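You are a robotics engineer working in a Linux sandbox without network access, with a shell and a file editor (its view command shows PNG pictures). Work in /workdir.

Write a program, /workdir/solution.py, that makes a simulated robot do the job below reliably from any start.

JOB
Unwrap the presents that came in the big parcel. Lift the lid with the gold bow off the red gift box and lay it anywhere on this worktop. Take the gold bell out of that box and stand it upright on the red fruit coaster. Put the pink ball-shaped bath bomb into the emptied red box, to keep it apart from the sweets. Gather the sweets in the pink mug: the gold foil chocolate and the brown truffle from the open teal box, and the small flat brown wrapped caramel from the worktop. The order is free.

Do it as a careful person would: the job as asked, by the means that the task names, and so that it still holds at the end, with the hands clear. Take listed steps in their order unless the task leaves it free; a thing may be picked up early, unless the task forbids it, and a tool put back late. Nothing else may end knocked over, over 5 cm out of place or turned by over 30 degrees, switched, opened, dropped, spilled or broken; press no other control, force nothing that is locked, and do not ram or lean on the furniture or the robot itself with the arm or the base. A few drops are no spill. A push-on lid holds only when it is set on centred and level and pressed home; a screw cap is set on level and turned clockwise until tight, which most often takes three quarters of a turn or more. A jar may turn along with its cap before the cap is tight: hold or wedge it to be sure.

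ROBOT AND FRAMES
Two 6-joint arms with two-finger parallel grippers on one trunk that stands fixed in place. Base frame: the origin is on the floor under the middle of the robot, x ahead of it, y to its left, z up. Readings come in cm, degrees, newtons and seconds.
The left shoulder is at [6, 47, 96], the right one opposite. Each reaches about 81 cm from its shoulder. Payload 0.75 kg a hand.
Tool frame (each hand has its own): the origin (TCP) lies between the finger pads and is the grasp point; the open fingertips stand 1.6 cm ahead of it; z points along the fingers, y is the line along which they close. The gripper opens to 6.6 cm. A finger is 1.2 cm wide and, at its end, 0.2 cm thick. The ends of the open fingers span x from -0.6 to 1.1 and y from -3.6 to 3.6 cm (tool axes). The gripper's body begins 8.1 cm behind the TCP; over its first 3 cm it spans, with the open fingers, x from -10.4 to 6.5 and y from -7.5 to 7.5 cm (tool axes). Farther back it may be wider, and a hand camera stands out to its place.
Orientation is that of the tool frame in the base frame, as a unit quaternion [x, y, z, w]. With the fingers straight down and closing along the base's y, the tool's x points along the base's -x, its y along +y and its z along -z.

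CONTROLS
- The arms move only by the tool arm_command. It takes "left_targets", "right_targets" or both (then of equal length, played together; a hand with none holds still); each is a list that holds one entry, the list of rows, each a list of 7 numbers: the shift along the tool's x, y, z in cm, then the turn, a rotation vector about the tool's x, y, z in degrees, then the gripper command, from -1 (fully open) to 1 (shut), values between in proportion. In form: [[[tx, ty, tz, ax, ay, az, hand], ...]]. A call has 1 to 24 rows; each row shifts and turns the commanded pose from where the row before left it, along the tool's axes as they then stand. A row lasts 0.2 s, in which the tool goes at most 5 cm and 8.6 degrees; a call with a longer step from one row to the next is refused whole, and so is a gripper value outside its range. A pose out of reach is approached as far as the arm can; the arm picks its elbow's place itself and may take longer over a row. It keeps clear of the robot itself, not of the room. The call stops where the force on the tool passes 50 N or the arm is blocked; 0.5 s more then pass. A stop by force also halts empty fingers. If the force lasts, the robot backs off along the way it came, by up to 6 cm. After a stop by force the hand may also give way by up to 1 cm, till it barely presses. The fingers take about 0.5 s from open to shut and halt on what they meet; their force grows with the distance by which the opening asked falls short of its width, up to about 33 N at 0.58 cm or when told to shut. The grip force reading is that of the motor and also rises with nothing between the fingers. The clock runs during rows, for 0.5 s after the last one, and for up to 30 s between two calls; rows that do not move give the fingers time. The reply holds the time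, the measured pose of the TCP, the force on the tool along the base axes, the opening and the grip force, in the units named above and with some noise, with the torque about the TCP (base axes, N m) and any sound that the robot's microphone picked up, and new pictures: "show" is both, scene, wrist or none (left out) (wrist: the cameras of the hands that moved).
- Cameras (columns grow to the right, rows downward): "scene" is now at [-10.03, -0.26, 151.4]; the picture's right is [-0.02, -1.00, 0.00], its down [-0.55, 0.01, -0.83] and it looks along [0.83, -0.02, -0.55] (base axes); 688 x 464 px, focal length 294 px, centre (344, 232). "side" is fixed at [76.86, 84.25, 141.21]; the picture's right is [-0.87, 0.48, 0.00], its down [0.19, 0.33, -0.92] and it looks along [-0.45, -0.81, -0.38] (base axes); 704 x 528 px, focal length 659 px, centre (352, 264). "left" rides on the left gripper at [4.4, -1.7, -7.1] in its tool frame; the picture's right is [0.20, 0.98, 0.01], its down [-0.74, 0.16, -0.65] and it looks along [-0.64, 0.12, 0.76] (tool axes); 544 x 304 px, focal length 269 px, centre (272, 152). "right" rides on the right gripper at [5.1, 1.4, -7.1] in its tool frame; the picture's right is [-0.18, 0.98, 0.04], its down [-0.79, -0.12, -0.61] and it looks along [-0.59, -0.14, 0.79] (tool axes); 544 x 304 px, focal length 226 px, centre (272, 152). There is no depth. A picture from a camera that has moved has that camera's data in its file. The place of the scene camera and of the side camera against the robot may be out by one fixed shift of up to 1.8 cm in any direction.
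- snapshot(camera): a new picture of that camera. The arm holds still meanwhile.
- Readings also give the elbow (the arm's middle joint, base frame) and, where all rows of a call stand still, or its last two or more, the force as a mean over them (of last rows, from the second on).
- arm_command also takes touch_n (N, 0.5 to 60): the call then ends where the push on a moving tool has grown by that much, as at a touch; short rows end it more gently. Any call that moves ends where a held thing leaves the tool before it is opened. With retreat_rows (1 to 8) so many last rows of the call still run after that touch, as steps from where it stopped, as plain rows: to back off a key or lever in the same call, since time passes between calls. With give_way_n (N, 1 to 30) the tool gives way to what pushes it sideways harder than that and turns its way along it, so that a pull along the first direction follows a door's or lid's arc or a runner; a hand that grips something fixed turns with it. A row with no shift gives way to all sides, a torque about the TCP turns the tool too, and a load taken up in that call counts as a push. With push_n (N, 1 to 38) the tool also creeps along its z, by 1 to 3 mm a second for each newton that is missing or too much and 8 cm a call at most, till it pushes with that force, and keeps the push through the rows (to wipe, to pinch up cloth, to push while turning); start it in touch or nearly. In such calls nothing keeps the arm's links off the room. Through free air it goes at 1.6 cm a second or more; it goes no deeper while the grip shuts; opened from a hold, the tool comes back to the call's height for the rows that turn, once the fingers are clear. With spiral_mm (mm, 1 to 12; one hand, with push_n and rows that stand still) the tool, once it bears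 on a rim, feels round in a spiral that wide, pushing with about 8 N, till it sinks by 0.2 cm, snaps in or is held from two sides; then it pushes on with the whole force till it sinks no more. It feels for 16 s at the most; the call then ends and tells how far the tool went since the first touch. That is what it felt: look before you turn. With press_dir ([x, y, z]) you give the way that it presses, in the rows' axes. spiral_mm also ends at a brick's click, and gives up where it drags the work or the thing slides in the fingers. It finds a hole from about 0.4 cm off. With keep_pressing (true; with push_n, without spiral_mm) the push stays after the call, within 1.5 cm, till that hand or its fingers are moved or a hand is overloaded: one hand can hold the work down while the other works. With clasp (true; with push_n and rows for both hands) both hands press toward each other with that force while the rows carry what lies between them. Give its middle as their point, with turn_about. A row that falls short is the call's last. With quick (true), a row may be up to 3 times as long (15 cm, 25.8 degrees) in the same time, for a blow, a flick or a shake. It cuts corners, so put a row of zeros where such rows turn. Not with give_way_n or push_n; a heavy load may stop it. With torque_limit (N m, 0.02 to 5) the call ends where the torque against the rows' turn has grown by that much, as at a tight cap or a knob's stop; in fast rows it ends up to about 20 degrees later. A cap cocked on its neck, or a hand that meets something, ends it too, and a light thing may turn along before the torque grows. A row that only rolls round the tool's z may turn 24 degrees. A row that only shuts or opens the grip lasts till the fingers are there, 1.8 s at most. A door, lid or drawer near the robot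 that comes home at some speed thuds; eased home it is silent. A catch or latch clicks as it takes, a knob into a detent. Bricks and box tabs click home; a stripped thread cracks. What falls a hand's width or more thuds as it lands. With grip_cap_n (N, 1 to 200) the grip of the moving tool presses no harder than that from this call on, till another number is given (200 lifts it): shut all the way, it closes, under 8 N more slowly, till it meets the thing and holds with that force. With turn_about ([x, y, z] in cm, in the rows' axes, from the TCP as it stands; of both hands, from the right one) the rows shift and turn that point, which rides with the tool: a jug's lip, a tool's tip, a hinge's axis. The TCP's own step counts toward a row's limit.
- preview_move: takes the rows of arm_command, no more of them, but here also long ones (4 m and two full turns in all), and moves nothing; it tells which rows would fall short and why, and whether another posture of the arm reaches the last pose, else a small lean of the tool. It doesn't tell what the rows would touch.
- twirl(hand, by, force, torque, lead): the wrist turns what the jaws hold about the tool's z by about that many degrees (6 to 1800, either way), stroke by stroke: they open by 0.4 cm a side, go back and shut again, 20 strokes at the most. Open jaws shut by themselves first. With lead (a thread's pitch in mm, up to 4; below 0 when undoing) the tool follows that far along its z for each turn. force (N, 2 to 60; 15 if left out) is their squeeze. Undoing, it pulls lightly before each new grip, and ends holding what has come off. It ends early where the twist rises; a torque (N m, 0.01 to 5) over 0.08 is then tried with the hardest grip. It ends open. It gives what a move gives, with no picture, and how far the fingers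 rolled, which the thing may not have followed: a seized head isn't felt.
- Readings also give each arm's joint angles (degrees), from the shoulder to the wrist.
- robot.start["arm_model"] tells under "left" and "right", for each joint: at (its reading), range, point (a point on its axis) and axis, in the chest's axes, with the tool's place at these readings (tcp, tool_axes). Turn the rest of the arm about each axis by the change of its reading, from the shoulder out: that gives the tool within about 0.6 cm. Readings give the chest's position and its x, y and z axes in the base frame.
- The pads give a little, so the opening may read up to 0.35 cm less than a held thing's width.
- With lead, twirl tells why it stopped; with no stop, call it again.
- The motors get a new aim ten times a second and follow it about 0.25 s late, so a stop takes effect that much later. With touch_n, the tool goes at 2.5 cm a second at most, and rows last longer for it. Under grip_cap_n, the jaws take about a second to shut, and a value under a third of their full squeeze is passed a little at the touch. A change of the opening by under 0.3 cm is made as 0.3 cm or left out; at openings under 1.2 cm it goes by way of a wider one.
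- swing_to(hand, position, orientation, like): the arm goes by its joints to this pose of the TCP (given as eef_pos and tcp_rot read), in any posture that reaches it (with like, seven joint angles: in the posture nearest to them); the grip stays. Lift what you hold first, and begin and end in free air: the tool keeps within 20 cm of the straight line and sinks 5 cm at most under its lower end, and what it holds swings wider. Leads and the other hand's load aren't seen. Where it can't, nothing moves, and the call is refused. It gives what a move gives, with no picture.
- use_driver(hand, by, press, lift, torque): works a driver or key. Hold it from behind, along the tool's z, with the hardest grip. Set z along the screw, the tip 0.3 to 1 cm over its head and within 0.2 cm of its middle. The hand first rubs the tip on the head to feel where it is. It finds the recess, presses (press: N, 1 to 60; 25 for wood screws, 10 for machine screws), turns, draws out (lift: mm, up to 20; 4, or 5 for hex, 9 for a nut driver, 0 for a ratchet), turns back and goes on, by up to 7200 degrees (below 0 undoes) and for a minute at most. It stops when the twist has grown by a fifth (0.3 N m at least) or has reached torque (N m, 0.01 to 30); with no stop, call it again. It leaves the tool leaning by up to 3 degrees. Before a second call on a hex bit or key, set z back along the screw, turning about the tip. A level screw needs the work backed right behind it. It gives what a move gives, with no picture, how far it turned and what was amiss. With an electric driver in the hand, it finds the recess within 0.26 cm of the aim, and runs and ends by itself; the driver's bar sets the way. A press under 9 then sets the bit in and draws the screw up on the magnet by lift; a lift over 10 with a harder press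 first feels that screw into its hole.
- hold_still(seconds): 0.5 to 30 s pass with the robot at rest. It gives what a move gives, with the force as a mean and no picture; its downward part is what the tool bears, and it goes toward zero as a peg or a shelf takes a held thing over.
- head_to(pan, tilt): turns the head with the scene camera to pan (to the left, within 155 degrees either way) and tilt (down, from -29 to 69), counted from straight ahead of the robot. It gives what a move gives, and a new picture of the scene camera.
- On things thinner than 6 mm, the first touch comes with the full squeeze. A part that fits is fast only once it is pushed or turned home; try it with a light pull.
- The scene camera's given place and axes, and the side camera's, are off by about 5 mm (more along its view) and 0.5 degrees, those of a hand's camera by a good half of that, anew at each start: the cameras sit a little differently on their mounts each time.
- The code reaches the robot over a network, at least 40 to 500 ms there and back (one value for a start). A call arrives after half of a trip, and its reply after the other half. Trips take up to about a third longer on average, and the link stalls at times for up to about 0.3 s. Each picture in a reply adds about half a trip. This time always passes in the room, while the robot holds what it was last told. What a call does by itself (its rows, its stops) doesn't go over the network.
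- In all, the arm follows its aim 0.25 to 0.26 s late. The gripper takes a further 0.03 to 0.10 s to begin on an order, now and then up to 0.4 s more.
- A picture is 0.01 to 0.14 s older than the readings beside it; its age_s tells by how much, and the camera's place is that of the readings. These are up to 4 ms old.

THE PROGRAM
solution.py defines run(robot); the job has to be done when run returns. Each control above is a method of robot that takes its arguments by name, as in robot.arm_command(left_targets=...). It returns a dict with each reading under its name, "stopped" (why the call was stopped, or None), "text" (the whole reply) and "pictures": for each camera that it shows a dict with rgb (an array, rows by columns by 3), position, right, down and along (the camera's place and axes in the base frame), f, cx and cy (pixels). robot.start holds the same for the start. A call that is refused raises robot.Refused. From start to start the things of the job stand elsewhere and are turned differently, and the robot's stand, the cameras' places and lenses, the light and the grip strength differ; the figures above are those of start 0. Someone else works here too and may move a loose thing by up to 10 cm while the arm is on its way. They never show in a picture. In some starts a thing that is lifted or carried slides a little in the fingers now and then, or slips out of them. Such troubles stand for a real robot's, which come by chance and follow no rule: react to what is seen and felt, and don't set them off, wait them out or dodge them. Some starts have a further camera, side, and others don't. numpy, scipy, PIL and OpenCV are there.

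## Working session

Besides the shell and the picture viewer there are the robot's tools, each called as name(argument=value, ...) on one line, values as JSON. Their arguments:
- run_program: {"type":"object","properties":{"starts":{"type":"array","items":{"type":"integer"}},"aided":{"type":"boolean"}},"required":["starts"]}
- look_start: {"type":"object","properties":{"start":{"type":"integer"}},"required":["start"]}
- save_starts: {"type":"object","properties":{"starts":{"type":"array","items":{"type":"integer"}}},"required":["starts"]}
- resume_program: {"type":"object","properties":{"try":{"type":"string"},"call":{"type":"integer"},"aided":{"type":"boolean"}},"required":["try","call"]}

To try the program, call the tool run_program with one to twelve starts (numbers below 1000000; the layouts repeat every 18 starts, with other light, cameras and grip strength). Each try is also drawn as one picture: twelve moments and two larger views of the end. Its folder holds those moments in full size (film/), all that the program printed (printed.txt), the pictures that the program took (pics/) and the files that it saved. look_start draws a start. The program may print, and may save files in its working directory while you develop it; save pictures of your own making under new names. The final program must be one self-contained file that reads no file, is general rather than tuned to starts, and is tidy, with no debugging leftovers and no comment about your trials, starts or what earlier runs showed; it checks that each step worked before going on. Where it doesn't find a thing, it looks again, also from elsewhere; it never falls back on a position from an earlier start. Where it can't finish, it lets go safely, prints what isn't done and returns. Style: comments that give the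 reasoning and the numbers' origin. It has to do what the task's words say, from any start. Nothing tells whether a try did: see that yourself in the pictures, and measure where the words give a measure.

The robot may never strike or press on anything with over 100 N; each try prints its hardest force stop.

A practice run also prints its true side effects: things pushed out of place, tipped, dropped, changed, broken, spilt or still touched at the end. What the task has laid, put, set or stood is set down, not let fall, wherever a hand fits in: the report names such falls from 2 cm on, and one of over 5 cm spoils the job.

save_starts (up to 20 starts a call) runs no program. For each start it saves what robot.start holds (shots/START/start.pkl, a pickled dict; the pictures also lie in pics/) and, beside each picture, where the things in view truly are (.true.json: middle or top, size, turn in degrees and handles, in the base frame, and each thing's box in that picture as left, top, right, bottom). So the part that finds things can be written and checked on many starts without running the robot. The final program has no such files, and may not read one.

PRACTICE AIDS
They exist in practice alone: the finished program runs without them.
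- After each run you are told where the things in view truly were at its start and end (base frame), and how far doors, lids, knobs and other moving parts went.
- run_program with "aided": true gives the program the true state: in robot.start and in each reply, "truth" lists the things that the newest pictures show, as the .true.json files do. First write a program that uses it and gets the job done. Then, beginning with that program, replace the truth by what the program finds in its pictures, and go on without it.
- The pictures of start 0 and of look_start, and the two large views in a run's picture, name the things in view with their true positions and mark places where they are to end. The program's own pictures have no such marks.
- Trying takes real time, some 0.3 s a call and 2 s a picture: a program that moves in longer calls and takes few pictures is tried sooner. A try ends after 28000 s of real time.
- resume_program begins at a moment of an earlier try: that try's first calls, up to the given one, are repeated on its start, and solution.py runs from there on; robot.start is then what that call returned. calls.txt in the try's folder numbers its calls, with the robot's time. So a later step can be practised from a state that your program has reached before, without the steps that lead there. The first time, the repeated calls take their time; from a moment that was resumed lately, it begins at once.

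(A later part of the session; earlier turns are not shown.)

run_program(starts=[162,163,165,167,168,169,171,174,176,177,178,179])

```text
start 162: the program ran to its end; ended at 586 s after 272 calls; force stops 0; side effects: none; picture: runs/045_start162/film.png
truly, at the start (base frame, cm): box lid middle [45.7, -4.2, 101.0], turned -82.0 degrees; fruit coaster middle [62.4, 4.2, 91.6], turned 60.0 degrees; wrapped caramel middle [44.5, 35.5, 92.3], turned 161.0 degrees; mug middle [55.1, 23.5, 96.1], turned -103.0 degrees; foil chocolate middle [43.2, 14.6, 92.7], turned -76.0 degrees; chocolate truffle middle [44.4, 10.8, 92.9], turned -76.0 degrees; bath bomb middle [43.9, -38.2, 94.4], turned 148.0 degrees; gift box middle [45.7, -4.2, 96.2], turned -82.0 degrees; bag of sugar middle [36.9, -62.0, 98.4], turned -180.0 degrees; gift box middle [43.8, 12.7, 94.5], turned -76.0 degrees; front packing tape middle [56.7, -24.9, 99.9], turned -90.0 degrees; wooden star middle [41.7, -75.6, 92.2], turned -90.0 degrees
truly, at the end (base frame, cm): box lid middle [40.5, -22.9, 93.5], turned -96.0 degrees; bell ornament middle [61.9, 4.4, 95.9], turned -42.0 degrees; fruit coaster middle [62.4, 4.2, 91.6], turned 60.0 degrees; wrapped caramel middle [55.2, 25.4, 95.4], turned -46.0 degrees; mug middle [55.1, 23.5, 96.1], turned -103.0 degrees; chocolate truffle middle [56.0, 26.4, 93.3], turned -145.0 degrees; bath bomb middle [48.1, -3.8, 94.9], turned -119.0 degrees; gift box middle [45.7, -4.2, 96.2], turned -82.0 degrees; bag of sugar middle [36.9, -62.0, 98.4], turned -180.0 degrees; mug middle [61.4, 38.8, 96.3], turned -110.0 degrees; front packing tape middle [56.7, -24.9, 99.9], turned -90.0 degrees; wooden star middle [41.7, -75.6,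 92.2], turned -90.0 degrees
truly, parts that move: top kitchen chest drawer slides from 0 (shut) to 585 (open) mm: 0 at the start, 0 to 0 on the way, 0 at the end; second kitchen chest drawer slides from 0 (shut) to 585 (open) mm: 0 at the start, 0 to 0 on the way, 0 at the end

start 163: the program ran to its end; ended at 542 s after 285 calls; force stops 0; side effects: none; picture: runs/045_start163/film.png
truly, at the start (base frame, cm): box lid middle [43.7, -0.3, 101.1], turned -103.0 degrees; fruit coaster middle [64.0, 25.5, 91.7], turned 22.0 degrees; wrapped caramel middle [36.2, 27.3, 92.4], turned 84.0 degrees; mug middle [39.0, 38.2, 96.2], turned -173.0 degrees; foil chocolate middle [39.4, 19.5, 92.8], turned -100.0 degrees; chocolate truffle middle [39.0, 15.5, 93.0], turned -100.0 degrees; bath bomb middle [44.2, -31.6, 94.4], turned 177.0 degrees; gift box middle [43.7, -0.4, 96.3], turned -103.0 degrees; tumbler middle [44.1, -60.0, 96.4], turned 135.0 degrees; gift box middle [39.2, 17.5, 94.6], turned -100.0 degrees; wooden star middle [49.6, -71.1, 92.3], turned -83.0 degrees; front packing tape middle [58.5, -19.0, 100.0], turned -83.0 degrees
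truly, at the end (base frame, cm): box lid middle [42.1, -17.9, 93.6], turned -98.0 degrees; bell ornament middle [63.8, 25.9, 96.0], turned -74.0 degrees; fruit coaster middle [64.0, 25.5, 91.7], turned 22.0 degrees; wrapped caramel middle [40.6, 38.3, 95.6], turned 20.0 degrees; mug middle [39.0, 38.2, 96.2], turned -173.0 degrees; bath bomb middle [45.0, 0.3, 94.8], turned -21.0 degrees; gift box middle [43.8, 0.0, 96.3], turned -104.0 degrees; tumbler middle [44.1, -60.0, 96.4], turned 135.0 degrees; mug middle [55.8, 44.8, 96.4], turned -103.0 degrees; gift box middle [39.2, 17.5, 94.6], turned -100.0 degrees; wooden star middle [49.6, -71.1, 92.3], turned -83.0 degrees; front packing tape middle [58.5, -19.0, 100.0], turned -83.0 degrees
truly, parts that move: top kitchen chest drawer slides from 0 (shut) to 585 (open) mm: 0 at the start, 0 to 0 on the way, 0 at the end; second kitchen chest drawer slides from 0 (shut) to 585 (open) mm: 0 at the start, 0 to 0 on the way, 0 at the end

start 165: the program ran to its end; ended at 696 s after 380 calls; force stops 0; side effects: none; picture: runs/045_start165/film.png
truly, at the start (base frame, cm): box lid middle [51.9, 13.5, 100.7], turned -78.0 degrees; fruit coaster middle [68.6, 30.4, 91.3], turned 165.0 degrees; wrapped caramel middle [41.3, 48.7, 92.0], turned -98.0 degrees; mug middle [57.4, 43.8, 95.8], turned -92.0 degrees; foil chocolate middle [47.7, 33.4, 92.4], turned -89.0 degrees; chocolate truffle middle [48.0, 29.4, 92.6], turned -89.0 degrees; bath bomb middle [53.5, -20.2, 94.0], turned 52.0 degrees; gift box middle [51.9, 13.4, 95.9], turned -78.0 degrees; lid middle [52.0, -44.4, 103.1], turned 94.0 degrees; cocoa tin middle [52.0, -44.4, 97.4], turned 94.0 degrees; gift box middle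 [47.8, 31.4, 94.2], turned -89.0 degrees; wooden star middle [54.8, -57.8, 91.9], turned -84.0 degrees; lid middle [35.7, 67.9, 106.4], turned 42.0 degrees; coffee jar middle [35.7, 67.9, 99.2], turned 42.0 degrees; tumbler middle [50.3, 60.4, 95.8], turned 152.0 degrees
truly, at the end (base frame, cm): box lid middle [49.4, -8.0, 93.2], turned -78.0 degrees; bell ornament middle [68.7, 30.6, 95.6], turned -98.0 degrees; fruit coaster middle [68.6, 30.4, 91.3], turned 165.0 degrees; wrapped caramel middle [57.8, 45.7, 95.3], turned -150.0 degrees; mug middle [57.4, 43.8, 95.8], turned -92.0 degrees; chocolate truffle middle [55.8, 46.5, 92.9], turned 74.0 degrees; bath bomb middle [53.2, 13.6, 94.5], turned 70.0 degrees; gift box middle [51.8, 13.4, 95.9], turned -79.0 degrees; lid middle [35.7, 67.9, 106.4], turned 42.0 degrees; lid middle [52.0, -44.4, 103.1], turned 94.0 degrees; coffee jar middle [35.7, 67.9, 99.2], turned 42.0 degrees; cocoa tin middle [52.0, -44.4, 97.4], turned 94.0 degrees; tumbler middle [50.3, 60.4, 95.8], turned 152.0 degrees; gift box middle [47.9, 30.9, 94.2], turned -89.0 degrees; wooden star middle [54.8, -57.8, 91.9], turned -84.0 degrees; mug middle [62.5, 58.0, 96.0], turned -104.0 degrees
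truly, parts that move: top kitchen chest drawer slides from 0 (shut) to 585 (open) mm: 0 at the start, 0 to 0 on the way, 0 at the end
foil chocolate: stopped in row 9 (left hand): the held thing left the tool; the commanded pose is now the measured one
foil chocolate: the foil chocolate is no longer where it was
bell: stopped in row 6 (left hand): the held thing left the tool; the commanded pose is now the measured one

start 167: the program ran to its end; ended at 514 s after 278 calls; force stops 0; side effects: none; picture: runs/045_start167/film.png
truly, at the start (base frame, cm): box lid middle [44.2, -21.7, 101.3], turned -96.0 degrees; fruit coaster middle [66.7, -5.5, 91.8], turned -17.0 degrees; wrapped caramel middle [52.1, 19.0, 92.6], turned -180.0 degrees; mug middle [53.5, 6.3, 96.4], turned 176.0 degrees; chocolate truffle middle [45.4, -4.8, 93.2], turned -79.0 degrees; bath bomb middle [36.8, -66.2, 94.4], turned -100.0 degrees; gift box middle [44.2, -21.7, 96.5], turned -96.0 degrees; front packing tape middle [52.6, -42.7, 100.2], turned -97.0 degrees; gift box middle [44.9, -2.9, 94.8], turned -79.0 degrees; marker pen middle [60.7, -23.7, 92.5], turned -107.0 degrees
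truly, at the end (base frame, cm): box lid middle [38.0, -40.3, 93.8], turned -94.0 degrees; bell ornament middle [66.2, -6.1, 96.2], turned -63.0 degrees; fruit coaster middle [66.7, -5.5, 91.8], turned -17.0 degrees; wrapped caramel middle [55.9, 5.6, 96.4], turned -108.0 degrees; mug middle [53.5, 6.3, 96.4], turned 176.0 degrees; foil chocolate middle [53.0, 7.2, 93.3], turned 135.0 degrees; chocolate truffle middle [57.1, 6.0, 93.5], turned 163.0 degrees; bath bomb middle [43.2, -22.3, 94.8], turned -65.0 degrees; gift box middle [44.2, -21.7, 96.5], turned -96.0 degrees; front packing tape middle [52.6, -42.7, 100.2], turned -97.0 degrees; lid middle [28.1, -79.5, 114.8], turned 121.0 degrees; juice carton middle [28.1, -79.5, 103.3], turned 121.0 degrees; top packing tape middle [67.5, -44.5, 108.6], turned -97.0 degrees; brown parcel end middle [67.8, -41.8, 100.2], turned -97.0 degrees
truly, parts that move: top kitchen chest drawer slides from 0 (shut) to 585 (open) mm: 0 at the start, 0 to 0 on the way, 0 at the end; second kitchen chest drawer slides from 0 (shut) to 585 (open) mm: 0 at the start, 0 to 0 on the way, 0 at the end

start 168: the program ran to its end; ended at 590 s after 321 calls; force stops 0; side effects: none; picture: runs/045_start168/film.png
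truly, at the start (base frame, cm): box lid middle [47.4, 11.7, 99.6], turned -88.0 degrees; fruit coaster middle [63.5, 21.7, 90.2], turned -87.0 degrees; wrapped caramel middle [41.8, 45.5, 91.0], turned -81.0 degrees; mug middle [52.7, 54.8, 94.8], turned 81.0 degrees; foil chocolate middle [49.2, 33.1, 91.3], turned -92.0 degrees; chocolate truffle middle [49.3, 29.2, 91.5], turned -92.0 degrees; bath bomb middle [41.6, -29.0, 92.7], turned -173.0 degrees; gift box middle [47.4, 11.6, 94.9], turned -88.0 degrees; wooden star middle [35.8, -57.6, 90.9], turned -96.0 degrees; gift box middle [49.2, 31.2, 93.1], turned -92.0 degrees; teaspoon middle [34.7, -72.3, 90.4], turned -96.0 degrees; big parcel middle [68.8, -40.4, 98.5], turned -96.0 degrees
truly, at the end (base frame, cm): box lid middle [42.7, -11.6, 92.1], turned -90.0 degrees; bell ornament middle [63.4, 21.8, 94.6], turned -33.0 degrees; fruit coaster middle [63.5, 21.7, 90.2], turned -87.0 degrees; wrapped caramel middle [52.7, 52.8, 94.3], turned 156.0 degrees; mug middle [52.7, 54.8, 94.8], turned 81.0 degrees; chocolate truffle middle [51.6, 54.3, 91.8], turned -60.0 degrees; bath bomb middle [47.5, 10.2, 93.4], turned 30.0 degrees; gift box middle [47.4, 11.6, 94.9], turned -89.0 degrees; wooden star middle [35.8, -57.6, 90.9], turned -96.0 degrees; gift box middle [49.2, 31.2, 93.1], turned -92.0 degrees; teaspoon middle [34.7, -72.3, 90.4], turned -96.0 degrees; tumbler middle [62.5, 38.8, 94.6], turned 166.0 degrees
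truly, parts that move: top kitchen chest drawer slides from 0 (shut) to 585 (open) mm: 0 at the start, 0 to 0 on the way, 0 at the end; second kitchen chest drawer slides from 0 (shut) to 585 (open) mm: 0 at the start, 0 to 0 on the way, 0 at the end
caramel: the caramel is no longer where it was

start 169: the program ran to its end; ended at 497 s after 272 calls; force stops 0; side effects: none; picture: runs/045_start169/film.png
truly, at the start (base frame, cm): box lid middle [42.4, 4.6, 100.5], turned -94.0 degrees; fruit coaster middle [66.2, 14.8, 91.1], turned 160.0 degrees; wrapped caramel middle [41.6, 36.2, 91.9], turned -107.0 degrees; mug middle [46.7, 45.4, 95.7], turned 82.0 degrees; foil chocolate middle [43.2, 24.4, 92.2], turned -98.0 degrees; chocolate truffle middle [42.9, 20.4, 92.4], turned -98.0 degrees; bath bomb middle [28.6, -28.1, 94.0], turned -112.0 degrees; gift box middle [42.4, 4.6, 95.8], turned -94.0 degrees; wooden star middle [32.1, -66.7, 91.7], turned 85.0 degrees; gift box middle [43.1, 22.4, 94.0], turned -98.0 degrees; big parcel middle [64.0, -48.8, 99.4], turned -95.0 degrees; front packing tape middle [51.9, -17.6, 99.4], turned -95.0 degrees; lid middle [64.5, 31.7, 114.0], turned -134.0 degrees; marker pen middle [59.5, 1.6, 91.8], turned -105.0 degrees
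truly, at the end (base frame, cm): box lid middle [37.1, -14.2, 93.0], turned -98.0 degrees; bell ornament middle [65.9, 14.8, 95.5], turned -5.0 degrees; fruit coaster middle [66.2, 14.8, 91.1], turned 160.0 degrees; wrapped caramel middle [46.4, 43.4, 95.2], turned 118.0 degrees; mug middle [46.7, 45.4, 95.7], turned 82.0 degrees; chocolate truffle middle [47.6, 44.2, 92.7], turned -72.0 degrees; bath bomb middle [40.2, 5.6, 94.4], turned -79.0 degrees; gift box middle [42.4, 4.6, 95.8], turned -94.0 degrees; lid middle [38.3, 63.9, 101.3], turned 17.0 degrees; peanut butter jar middle [38.3, 63.9, 96.4], turned 17.0 degrees; wooden star middle [32.1, -66.7, 91.7], turned 85.0 degrees; lid middle [64.5, 31.7, 114.0], turned -134.0 degrees; gift box middle [42.9, 22.4, 94.0], turned -98.0 degrees; big parcel middle [64.0, -48.8, 99.4], turned -95.0 degrees; mug middle [62.7, 45.3, 95.8], turned -115.0 degrees; juice carton middle [64.5, 31.7, 102.6], turned -134.0 degrees
truly, parts that move: top kitchen chest drawer slides from 0 (shut) to 585 (open) mm: 0 at the start, 0 to 0 on the way, 0 at the end; second kitchen chest drawer slides from 0 (shut) to 585 (open) mm: 0 at the start, 0 to 0 on the way, 0 at the end

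start 171: the program ran to its end; ended at 580 s after 301 calls; force stops 0; side effects: none; picture: runs/045_start171/film.png
truly, at the start (base frame, cm): box lid middle [41.4, 8.3, 99.9], turned -80.0 degrees; fruit coaster middle [61.4, 18.8, 90.5], turned -126.0 degrees; wrapped caramel middle [34.6, 55.9, 91.2], turned 178.0 degrees; mug middle [54.1, 33.2, 95.0], turned 2.0 degrees; foil chocolate middle [38.9, 29.5, 91.6], turned -77.0 degrees; chocolate truffle middle [40.0, 25.6, 91.8], turned -77.0 degrees; bath bomb middle [29.0, -30.4, 93.3], turned 84.0 degrees; gift box middle [41.4, 8.3, 95.1], turned -80.0 degrees; gift box middle [39.4, 27.5, 93.4], turned -77.0 degrees; wooden star middle [35.0, -62.4, 91.1], turned -91.0 degrees; big parcel middle [66.2, -42.2, 98.8], turned -91.0 degrees; teaspoon middle [35.2, -77.2, 90.7], turned -90.0 degrees; marker pen middle [57.8, 7.8, 91.2], turned -101.0 degrees; mug middle [57.6, 51.6, 95.2], turned -111.0 degrees; front packing tape middle [51.7, -12.0, 98.8], turned -91.0 degrees
truly, at the end (base frame, cm): box lid middle [39.1, 44.5, 92.4], turned -79.0 degrees; bell ornament middle [60.9, 19.0, 94.8], turned -112.0 degrees; fruit coaster middle [61.4, 18.8, 90.5], turned -126.0 degrees; wrapped caramel middle [52.0, 33.1, 94.3], turned -18.0 degrees; mug middle [54.1, 33.2, 95.0], turned 2.0 degrees; chocolate truffle middle [51.2, 34.8, 92.1], turned 11.0 degrees; bath bomb middle [42.0, 6.4, 93.7], turned -154.0 degrees; gift box middle [41.5, 8.1, 95.1], turned -80.0 degrees; wooden star middle [35.0, -62.4, 91.1], turned -91.0 degrees; gift box middle [39.4, 27.5, 93.4], turned -77.0 degrees; mug middle [57.6, 51.6, 95.2], turned -111.0 degrees; dish soap bottle middle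 [31.2, 79.2, 100.9], turned -81.0 degrees; big parcel middle [66.2, -42.2, 98.8], turned -91.0 degrees
truly, parts that move: top kitchen chest drawer slides from 0 (shut) to 585 (open) mm: 0 at the start, 0 to 0 on the way, 0 at the end; second kitchen chest drawer slides from 0 (shut) to 585 (open) mm: 0 at the start, 0 to 0 on the way, 0 at the end

start 174: the program ran to its end; ended at 508 s after 302 calls; force stops 0; side effects: none; picture: runs/045_start174/film.png
truly, at the start (base frame, cm): box lid middle [49.9, 18.2, 101.1], turned -86.0 degrees; fruit coaster middle [63.6, 29.2, 91.7], turned -81.0 degrees; wrapped caramel middle [56.8, 56.7, 92.5], turned -137.0 degrees; mug middle [63.5, 40.5, 96.3], turned -26.0 degrees; foil chocolate middle [48.8, 38.1, 92.8], turned -97.0 degrees; chocolate truffle middle [48.7, 34.1, 93.0], turned -97.0 degrees; bath bomb middle [35.5, -23.5, 94.4], turned -92.0 degrees; gift box middle [49.9, 18.2, 96.4], turned -86.0 degrees; wooden star middle [41.3, -51.8, 92.3], turned -94.0 degrees; teaspoon middle [40.1, -66.4, 91.9], turned -93.0 degrees; gift box middle [48.8, 36.1, 94.6], turned -97.0 degrees; box lid middle [38.9, -83.7, 93.6], turned -94.0 degrees; front packing tape middle [59.7, -2.1, 100.0], turned -94.0 degrees
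truly, at the end (base frame, cm): box lid middle [48.4, 53.7, 93.6], turned -2.0 degrees; bell ornament middle [63.3, 29.4, 96.0], turned -95.0 degrees; fruit coaster middle [63.6, 29.2, 91.7], turned -81.0 degrees; wrapped caramel middle [61.8, 41.0, 95.8], turned 101.0 degrees; mug middle [63.5, 40.5, 96.3], turned -26.0 degrees; chocolate truffle middle [63.0, 39.8, 93.3], turned 173.0 degrees; bath bomb middle [49.5, 15.8, 94.8], turned 116.0 degrees; gift box middle [50.0, 18.2, 96.4], turned -86.0 degrees; wooden star middle [41.3, -51.8, 92.3], turned -94.0 degrees; gift box middle [48.7, 36.1, 94.6], turned -97.0 degrees; bag of sugar middle [44.6, 71.3, 98.2], turned -123.0 degrees; teaspoon middle [40.1, -66.4, 91.9], turned -93.0 degrees
truly, parts that move: top kitchen chest drawer slides from 0 (shut) to 585 (open) mm: 0 at the start, 0 to 0 on the way, 0 at the end; second kitchen chest drawer slides from 0 (shut) to 585 (open) mm: 0 at the start, 0 to 0 on the way, 0 at the end

start 176: the program ran to its end; ended at 658 s after 313 calls; force stops 0; side effects: none; picture: runs/045_start176/film.png
truly, at the start (base frame, cm): box lid middle [40.9, 9.3, 99.6], turned -91.0 degrees; fruit coaster middle [56.7, 17.2, 90.2], turned 74.0 degrees; wrapped caramel middle [33.4, 44.4, 91.0], turned 61.0 degrees; mug middle [52.7, 29.8, 94.8], turned -48.0 degrees; foil chocolate middle [39.7, 29.8, 91.3], turned -103.0 degrees; chocolate truffle middle [39.1, 25.9, 91.5], turned -103.0 degrees; bath bomb middle [42.2, -25.1, 92.9], turned -39.0 degrees; gift box middle [40.9, 9.3, 94.9], turned -91.0 degrees; wooden star middle [38.7, -60.5, 90.8], turned -76.0 degrees; gift box middle [39.4, 27.9, 93.1], turned -103.0 degrees; big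 parcel middle [64.5, -42.8, 98.5], turned -92.0 degrees; lid middle [47.3, 54.3, 113.1], turned 50.0 degrees; teaspoon middle [32.6, -76.9, 90.4], turned -92.0 degrees; juice carton middle [47.3, 54.3, 101.7], turned 50.0 degrees; marker pen middle [57.4, 7.4, 90.9], turned -103.0 degrees; front packing tape middle [50.8, -12.2, 98.5], turned -92.0 degrees
truly, at the end (base frame, cm): box lid middle [36.0, -13.3, 92.1], turned -79.0 degrees; bell ornament middle [56.6, 17.4, 94.5], turned -133.0 degrees; fruit coaster middle [56.7, 17.2, 90.2], turned 74.0 degrees; wrapped caramel middle [51.3, 30.9, 94.1], turned 14.0 degrees; mug middle [52.7, 29.8, 94.8], turned -48.0 degrees; chocolate truffle middle [50.1, 32.3, 92.0], turned -15.0 degrees; bath bomb middle [39.8, 10.4, 93.3], turned -79.0 degrees; gift box middle [41.1, 9.3, 94.9], turned -92.0 degrees; lid middle [47.3, 54.3, 113.1], turned 50.0 degrees; juice carton middle [47.3, 54.3, 101.7], turned 50.0 degrees; tumbler middle [32.8, 66.2, 94.7], turned 90.0 degrees; wooden star middle [38.7, -60.5, 90.8], turned -76.0 degrees; gift box middle [39.4, 27.9, 93.1], turned -103.0 degrees; mug middle [58.4, 51.2, 94.9], turned -112.0 degrees; big parcel middle [64.5, -42.8, 98.5], turned -92.0 degrees
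truly, parts that move: top kitchen chest drawer slides from 0 (shut) to 585 (open) mm: 0 at the start, 0 to 0 on the way, 0 at the end; second kitchen chest drawer slides from 0 (shut) to 585 (open) mm: 0 at the start, 0 to 0 on the way, 0 at the end

start 177: the program ran to its end; ended at 615 s after 331 calls; force stops 0; side effects: none; picture: runs/045_start177/film.png
truly, at the start (base frame, cm): box lid middle [52.3, 4.9, 100.5], turned -85.0 degrees; fruit coaster middle [64.7, 18.8, 91.0], turned -99.0 degrees; wrapped caramel middle [50.4, 39.2, 91.8], turned 91.0 degrees; mug middle [69.2, 32.4, 95.6], turned -77.0 degrees; foil chocolate middle [52.4, 25.3, 92.1], turned -95.0 degrees; chocolate truffle middle [52.3, 21.3, 92.4], turned -95.0 degrees; bath bomb middle [45.4, -36.3, 93.6], turned -137.0 degrees; gift box middle [52.3, 4.9, 95.7], turned -85.0 degrees; wooden star middle [43.1, -65.1, 91.6], turned -94.0 degrees; gift box middle [52.4, 23.3, 94.0], turned -95.0 degrees
truly, at the end (base frame, cm): box lid middle [45.1, -13.1, 93.0], turned -75.0 degrees; bell ornament middle [64.6, 18.9, 95.4], turned -101.0 degrees; fruit coaster middle [64.7, 18.8, 91.0], turned -99.0 degrees; wrapped caramel middle [68.7, 34.6, 94.6], turned -108.0 degrees; mug middle [69.2, 32.4, 95.6], turned -77.0 degrees; chocolate truffle middle [67.1, 33.5, 92.7], turned -178.0 degrees; bath bomb middle [51.9, 4.0, 94.1], turned 89.0 degrees; gift box middle [52.4, 4.9, 95.7], turned -85.0 degrees; plastic cup middle [58.9, 52.5, 99.2], turned 65.0 degrees; wooden star middle [43.1, -65.1, 91.6], turned -94.0 degrees; gift box middle [52.4, 23.3, 94.0], turned -95.0 degrees
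truly, parts that move: top kitchen chest drawer slides from 0 (shut) to 585 (open) mm: 0 at the start, 0 to 0 on the way, 0 at the end; second kitchen chest drawer slides from 0 (shut) to 585 (open) mm: 0 at the start, 0 to 0 on the way, 0 at the end
caramel: stopped in row 7 (left hand): the held thing left the tool; the commanded pose is now the measured one

start 178: the program ran to its end; ended at 528 s after 270 calls; force stops 0; side effects: none; picture: runs/045_start178/film.png
truly, at the start (base frame, cm): box lid middle [38.8, 3.6, 101.1], turned -105.0 degrees; fruit coaster middle [52.9, 16.0, 91.7], turned -71.0 degrees; wrapped caramel middle [36.9, 44.9, 92.4], turned 140.0 degrees; mug middle [54.7, 30.5, 96.2], turned -112.0 degrees; foil chocolate middle [37.8, 22.7, 92.8], turned -98.0 degrees; chocolate truffle middle [37.5, 18.8, 93.0], turned -98.0 degrees; bath bomb middle [45.2, -28.7, 94.1], turned -118.0 degrees; gift box middle [38.8, 3.6, 96.3], turned -105.0 degrees; gift box middle [37.6, 20.7, 94.6], turned -98.0 degrees; wooden star middle [35.5, -67.7, 92.3], turned -90.0 degrees; big parcel middle [65.7, -47.0, 100.0], turned -90.0 degrees; front packing tape middle [50.8, -17.0, 100.0], turned -90.0 degrees; marker pen middle [56.7, 2.8, 92.4], turned -100.0 degrees; lid middle [68.5, 26.4, 103.5], turned -4.0 degrees
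truly, at the end (base frame, cm): box lid middle [34.3, -16.0, 93.6], turned -91.0 degrees; bell ornament middle [52.9, 16.0, 96.0], turned -31.0 degrees; fruit coaster middle [52.9, 16.0, 91.7], turned -71.0 degrees; wrapped caramel middle [55.0, 32.1, 95.6], turned -6.0 degrees; mug middle [54.7, 30.5, 96.2], turned -112.0 degrees; bath bomb middle [38.7, 5.8, 94.5], turned 142.0 degrees; gift box middle [38.8, 3.7, 96.3], turned -105.0 degrees; mug middle [55.9, 46.6, 96.4], turned -110.0 degrees; wooden star middle [35.5, -67.7, 92.3], turned -90.0 degrees; gift box middle [37.6, 20.7, 94.6], turned -98.0 degrees; big parcel middle [65.7, -47.0, 100.0], turned -90.0 degrees; front packing tape middle [50.8, -17.0, 100.0], turned -90.0 degrees
truly, parts that move: top kitchen chest drawer slides from 0 (shut) to 585 (open) mm: 0 at the start, 0 to 0 on the way, 0 at the end; second kitchen chest drawer slides from 0 (shut) to 585 (open) mm: 0 at the start, 0 to 0 on the way, 0 at the end

start 179: the program ran to its end; ended at 555 s after 315 calls; force stops 0; side effects: none; picture: runs/045_start179/film.png
truly, at the start (base frame, cm): box lid middle [43.6, 8.4, 100.9], turned -102.0 degrees; fruit coaster middle [66.2, 24.5, 91.5], turned 61.0 degrees; wrapped caramel middle [40.6, 35.1, 92.3], turned -84.0 degrees; mug middle [54.6, 36.9, 96.1], turned -63.0 degrees; foil chocolate middle [40.6, 27.2, 92.6], turned -97.0 degrees; chocolate truffle middle [40.4, 23.2, 92.8], turned -97.0 degrees; bath bomb middle [32.6, -25.5, 94.2], turned 135.0 degrees; gift box middle [43.5, 8.4, 96.2], turned -102.0 degrees; lid middle [47.9, -53.3, 103.3], turned -175.0 degrees; cocoa tin middle [47.9, -53.3, 97.6], turned -175.0 degrees; gift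 box middle [40.5, 25.2, 94.4], turned -97.0 degrees; wooden star middle [41.0, -62.9, 92.2], turned -88.0 degrees; teaspoon middle [41.2, -77.6, 91.7], turned -88.0 degrees; big parcel middle [70.5, -41.2, 99.8], turned -88.0 degrees; marker pen middle [59.7, 8.3, 92.2], turned -98.0 degrees
truly, at the end (base frame, cm): box lid middle [37.5, 46.4, 93.4], turned -90.0 degrees; bell ornament middle [66.3, 24.7, 95.8], turned -9.0 degrees; fruit coaster middle [66.2, 24.5, 91.5], turned 61.0 degrees; wrapped caramel middle [54.1, 38.3, 95.6], turned 164.0 degrees; mug middle [54.6, 36.9, 96.1], turned -63.0 degrees; chocolate truffle middle [55.4, 38.7, 93.3], turned -79.0 degrees; bath bomb middle [43.8, 7.9, 94.6], turned -68.0 degrees; gift box middle [43.6, 8.4, 96.2], turned -102.0 degrees; lid middle [47.9, -53.3, 103.3], turned -175.0 degrees; cocoa tin middle [47.9, -53.3, 97.6], turned -175.0 degrees; wooden star middle [41.0, -62.9, 92.2], turned -88.0 degrees; gift box middle [40.5, 25.1, 94.4], turned -97.0 degrees; mug middle [57.4, 52.1, 96.2], turned -108.0 degrees
truly, parts that move: top kitchen chest drawer slides from 0 (shut) to 585 (open) mm: 0 at the start, 0 to 0 on the way, 0 at the end; second kitchen chest drawer slides from 0 (shut) to 585 (open) mm: 0 at the start, 0 to 0 on the way, 0 at the end
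foil chocolate: the foil chocolate is no longer where it was
```

```bash
cd /workdir; cat dev/mugs.py; python dev/mugs.py '045*'; grep -n -B12 -A25 "foil chocolate: stopped" runs/045_start165/out.txt | cut -c1-190
```

```text
# the looks into the mug after each sweet, and the last look at bell and bomb; mugs.py run-globs
import sys; sys.path.insert(0,'/workdir/dev')
from load import *
src(globals()); rows=[]
for r in sorted(sum([glob.glob('/workdir/runs/'+a) for a in sys.argv[1:]],[])):
    V=views(r); row=[]
    for d in [d for d in V if d['tag']=='inmug'][-4:]:
        W,v=restore(globals(),d); p=W.at('mug',3*UP); uv=v.project(p); k=120/(10*v.f/v.depth(p))
        row.append(cv2.warpAffine(v.rgb[...,::-1],np.array([[k,0,60-k*uv[0]],[0,k,60-k*uv[1]]]),(120,120),flags=cv2.INTER_CUBIC))
    im=np.hstack((row+[np.zeros((120,120,3),np.uint8)]*4)[:4]); cv2.putText(im,r.split('start')[1],(2,14),0,.5,(0,255,0),2); rows.append(im)
rows+=[rows[0]*0]*(-len(rows)%3)
cv2.imwrite('/tmp/m.png',np.vstack([np.hstack(rows[i:i+3]) for i in range(0,len(rows),3)]))
30- 68 view24 s all: GIFT0 TEAL0 MUG0 COAS0 BATH0 
31- 71 view25 l mug: MUG0 
32- 73 view26 l foil/teal: TEAL0 mug- FOIL0 CARA0 
33- 73 PLAN sweet_grips left [-89.5   1.1  -1.4] cost 2.59 p [46.8 32.7 93.4] q [-19  18  90  -2  73  71] teal box:0.7
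34- 75 view27 l foil/teal: TEAL0 
35- 79   approach True (0,0,-5)(1,1,-1) off [-0.04  0.02  4.61]
36- 80 view28 l foil/teal: TEAL0 coas999,999 FOIL0 
37- 82   approach True (0,1,0)(0,0,0) off [0.02 0.02 1.99]
38- 83 view29 l foil/teal: TEAL0 coas- FOIL0 
39- 86   approach True (0,0,0)(0,0,1)(-1,0,0) off [ 0.09 -0.02  0.03]
40- 88   shut 2.28 4.00
41- 89 STOPPED stopped in row 9 (left hand): the held thing left the tool; the commanded pose is now the measured one
42: 89 PRINT foil chocolate: stopped in row 9 (left hand): the held thing left the tool; the commanded pose is now the measured one
43- 91   shut 0.00 5.90
44- 92   let go 0.00 2.00
45- 94 view30 s all: GIFT0 TEAL0 MUG0 COAS0 BATH0 
46- 97 view31 l mug: MUG0 
47- 99 view32 l foil/teal: TEAL0 FOIL0 CARA0 
48- 99 PLAN sweet_grips left [-88.9   0.7  -1.1] cost 2.52 p [46.8 32.4 93.5] q [-19  18  90  -1  73  70] teal box:0.7 gift:2.0
49-101 view33 l foil/teal: GIFT0 TEAL0 COAS1 FOIL0 
50-105   approach True (2,1,-1)(0,0,-1) off [0.04 0.06 4.61]
51-106 view34 l foil/teal: TEAL0 coas999,999 
52-106 PRINT foil chocolate: the foil chocolate is no longer where it was
53-108 view35 s all: GIFT0 TEAL0 MUG0 COAS0 BATH0 
54-111 view36 l mug: MUG0 
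55-113 view37 l foil/teal: TEAL0 FOIL-,0 CARA0 
56-113 PLAN sweet_grips left [ 1.   0.2 -8.7] cost 3.25 p [45.6 30.5 93.5] q [-19  15  95  -9  67 -17] teal box:0.6
57-115 view38 l foil/teal: TEAL0 COAS0 FOIL0 CARA0 
58-119   approach True (0,1,-1)(0,-1,1) off [-0.01  0.75  4.39]
59-120 view39 l foil/teal: TEAL0 COAS0 FOIL0 
60-122   approach True (0,0,1)(-1,-1,-1) off [0.11 0.39 2.03]
61-123 view40 l foil/teal: TEAL0 FOIL0 
62-126   approach True (0,-1,0)(0,-1,-1)(1,0,0) off [-0.12 -0.03  0.02]
63-128   shut 2.26 3.30
64-129 PLAN into_mug left [-65.9   2.7   3.7   0.2   0.    7.8] cost 6.68 p [ 56.7  45.1 100. ] q [-2 28 62 -1 86 64] mug:0.7
65-129   route True room 3.20 1.68 h 8 10 10 12 13
66-132 view41 s mug: GIFT0 TEAL1 MUG0 COAS0 BATH0 
67-137   approach True (1,1,0)(1,0,-1)(0,0,-3)(-1,0,-1)(0,0,1) off [ 0.    0.04 -0.13]
```

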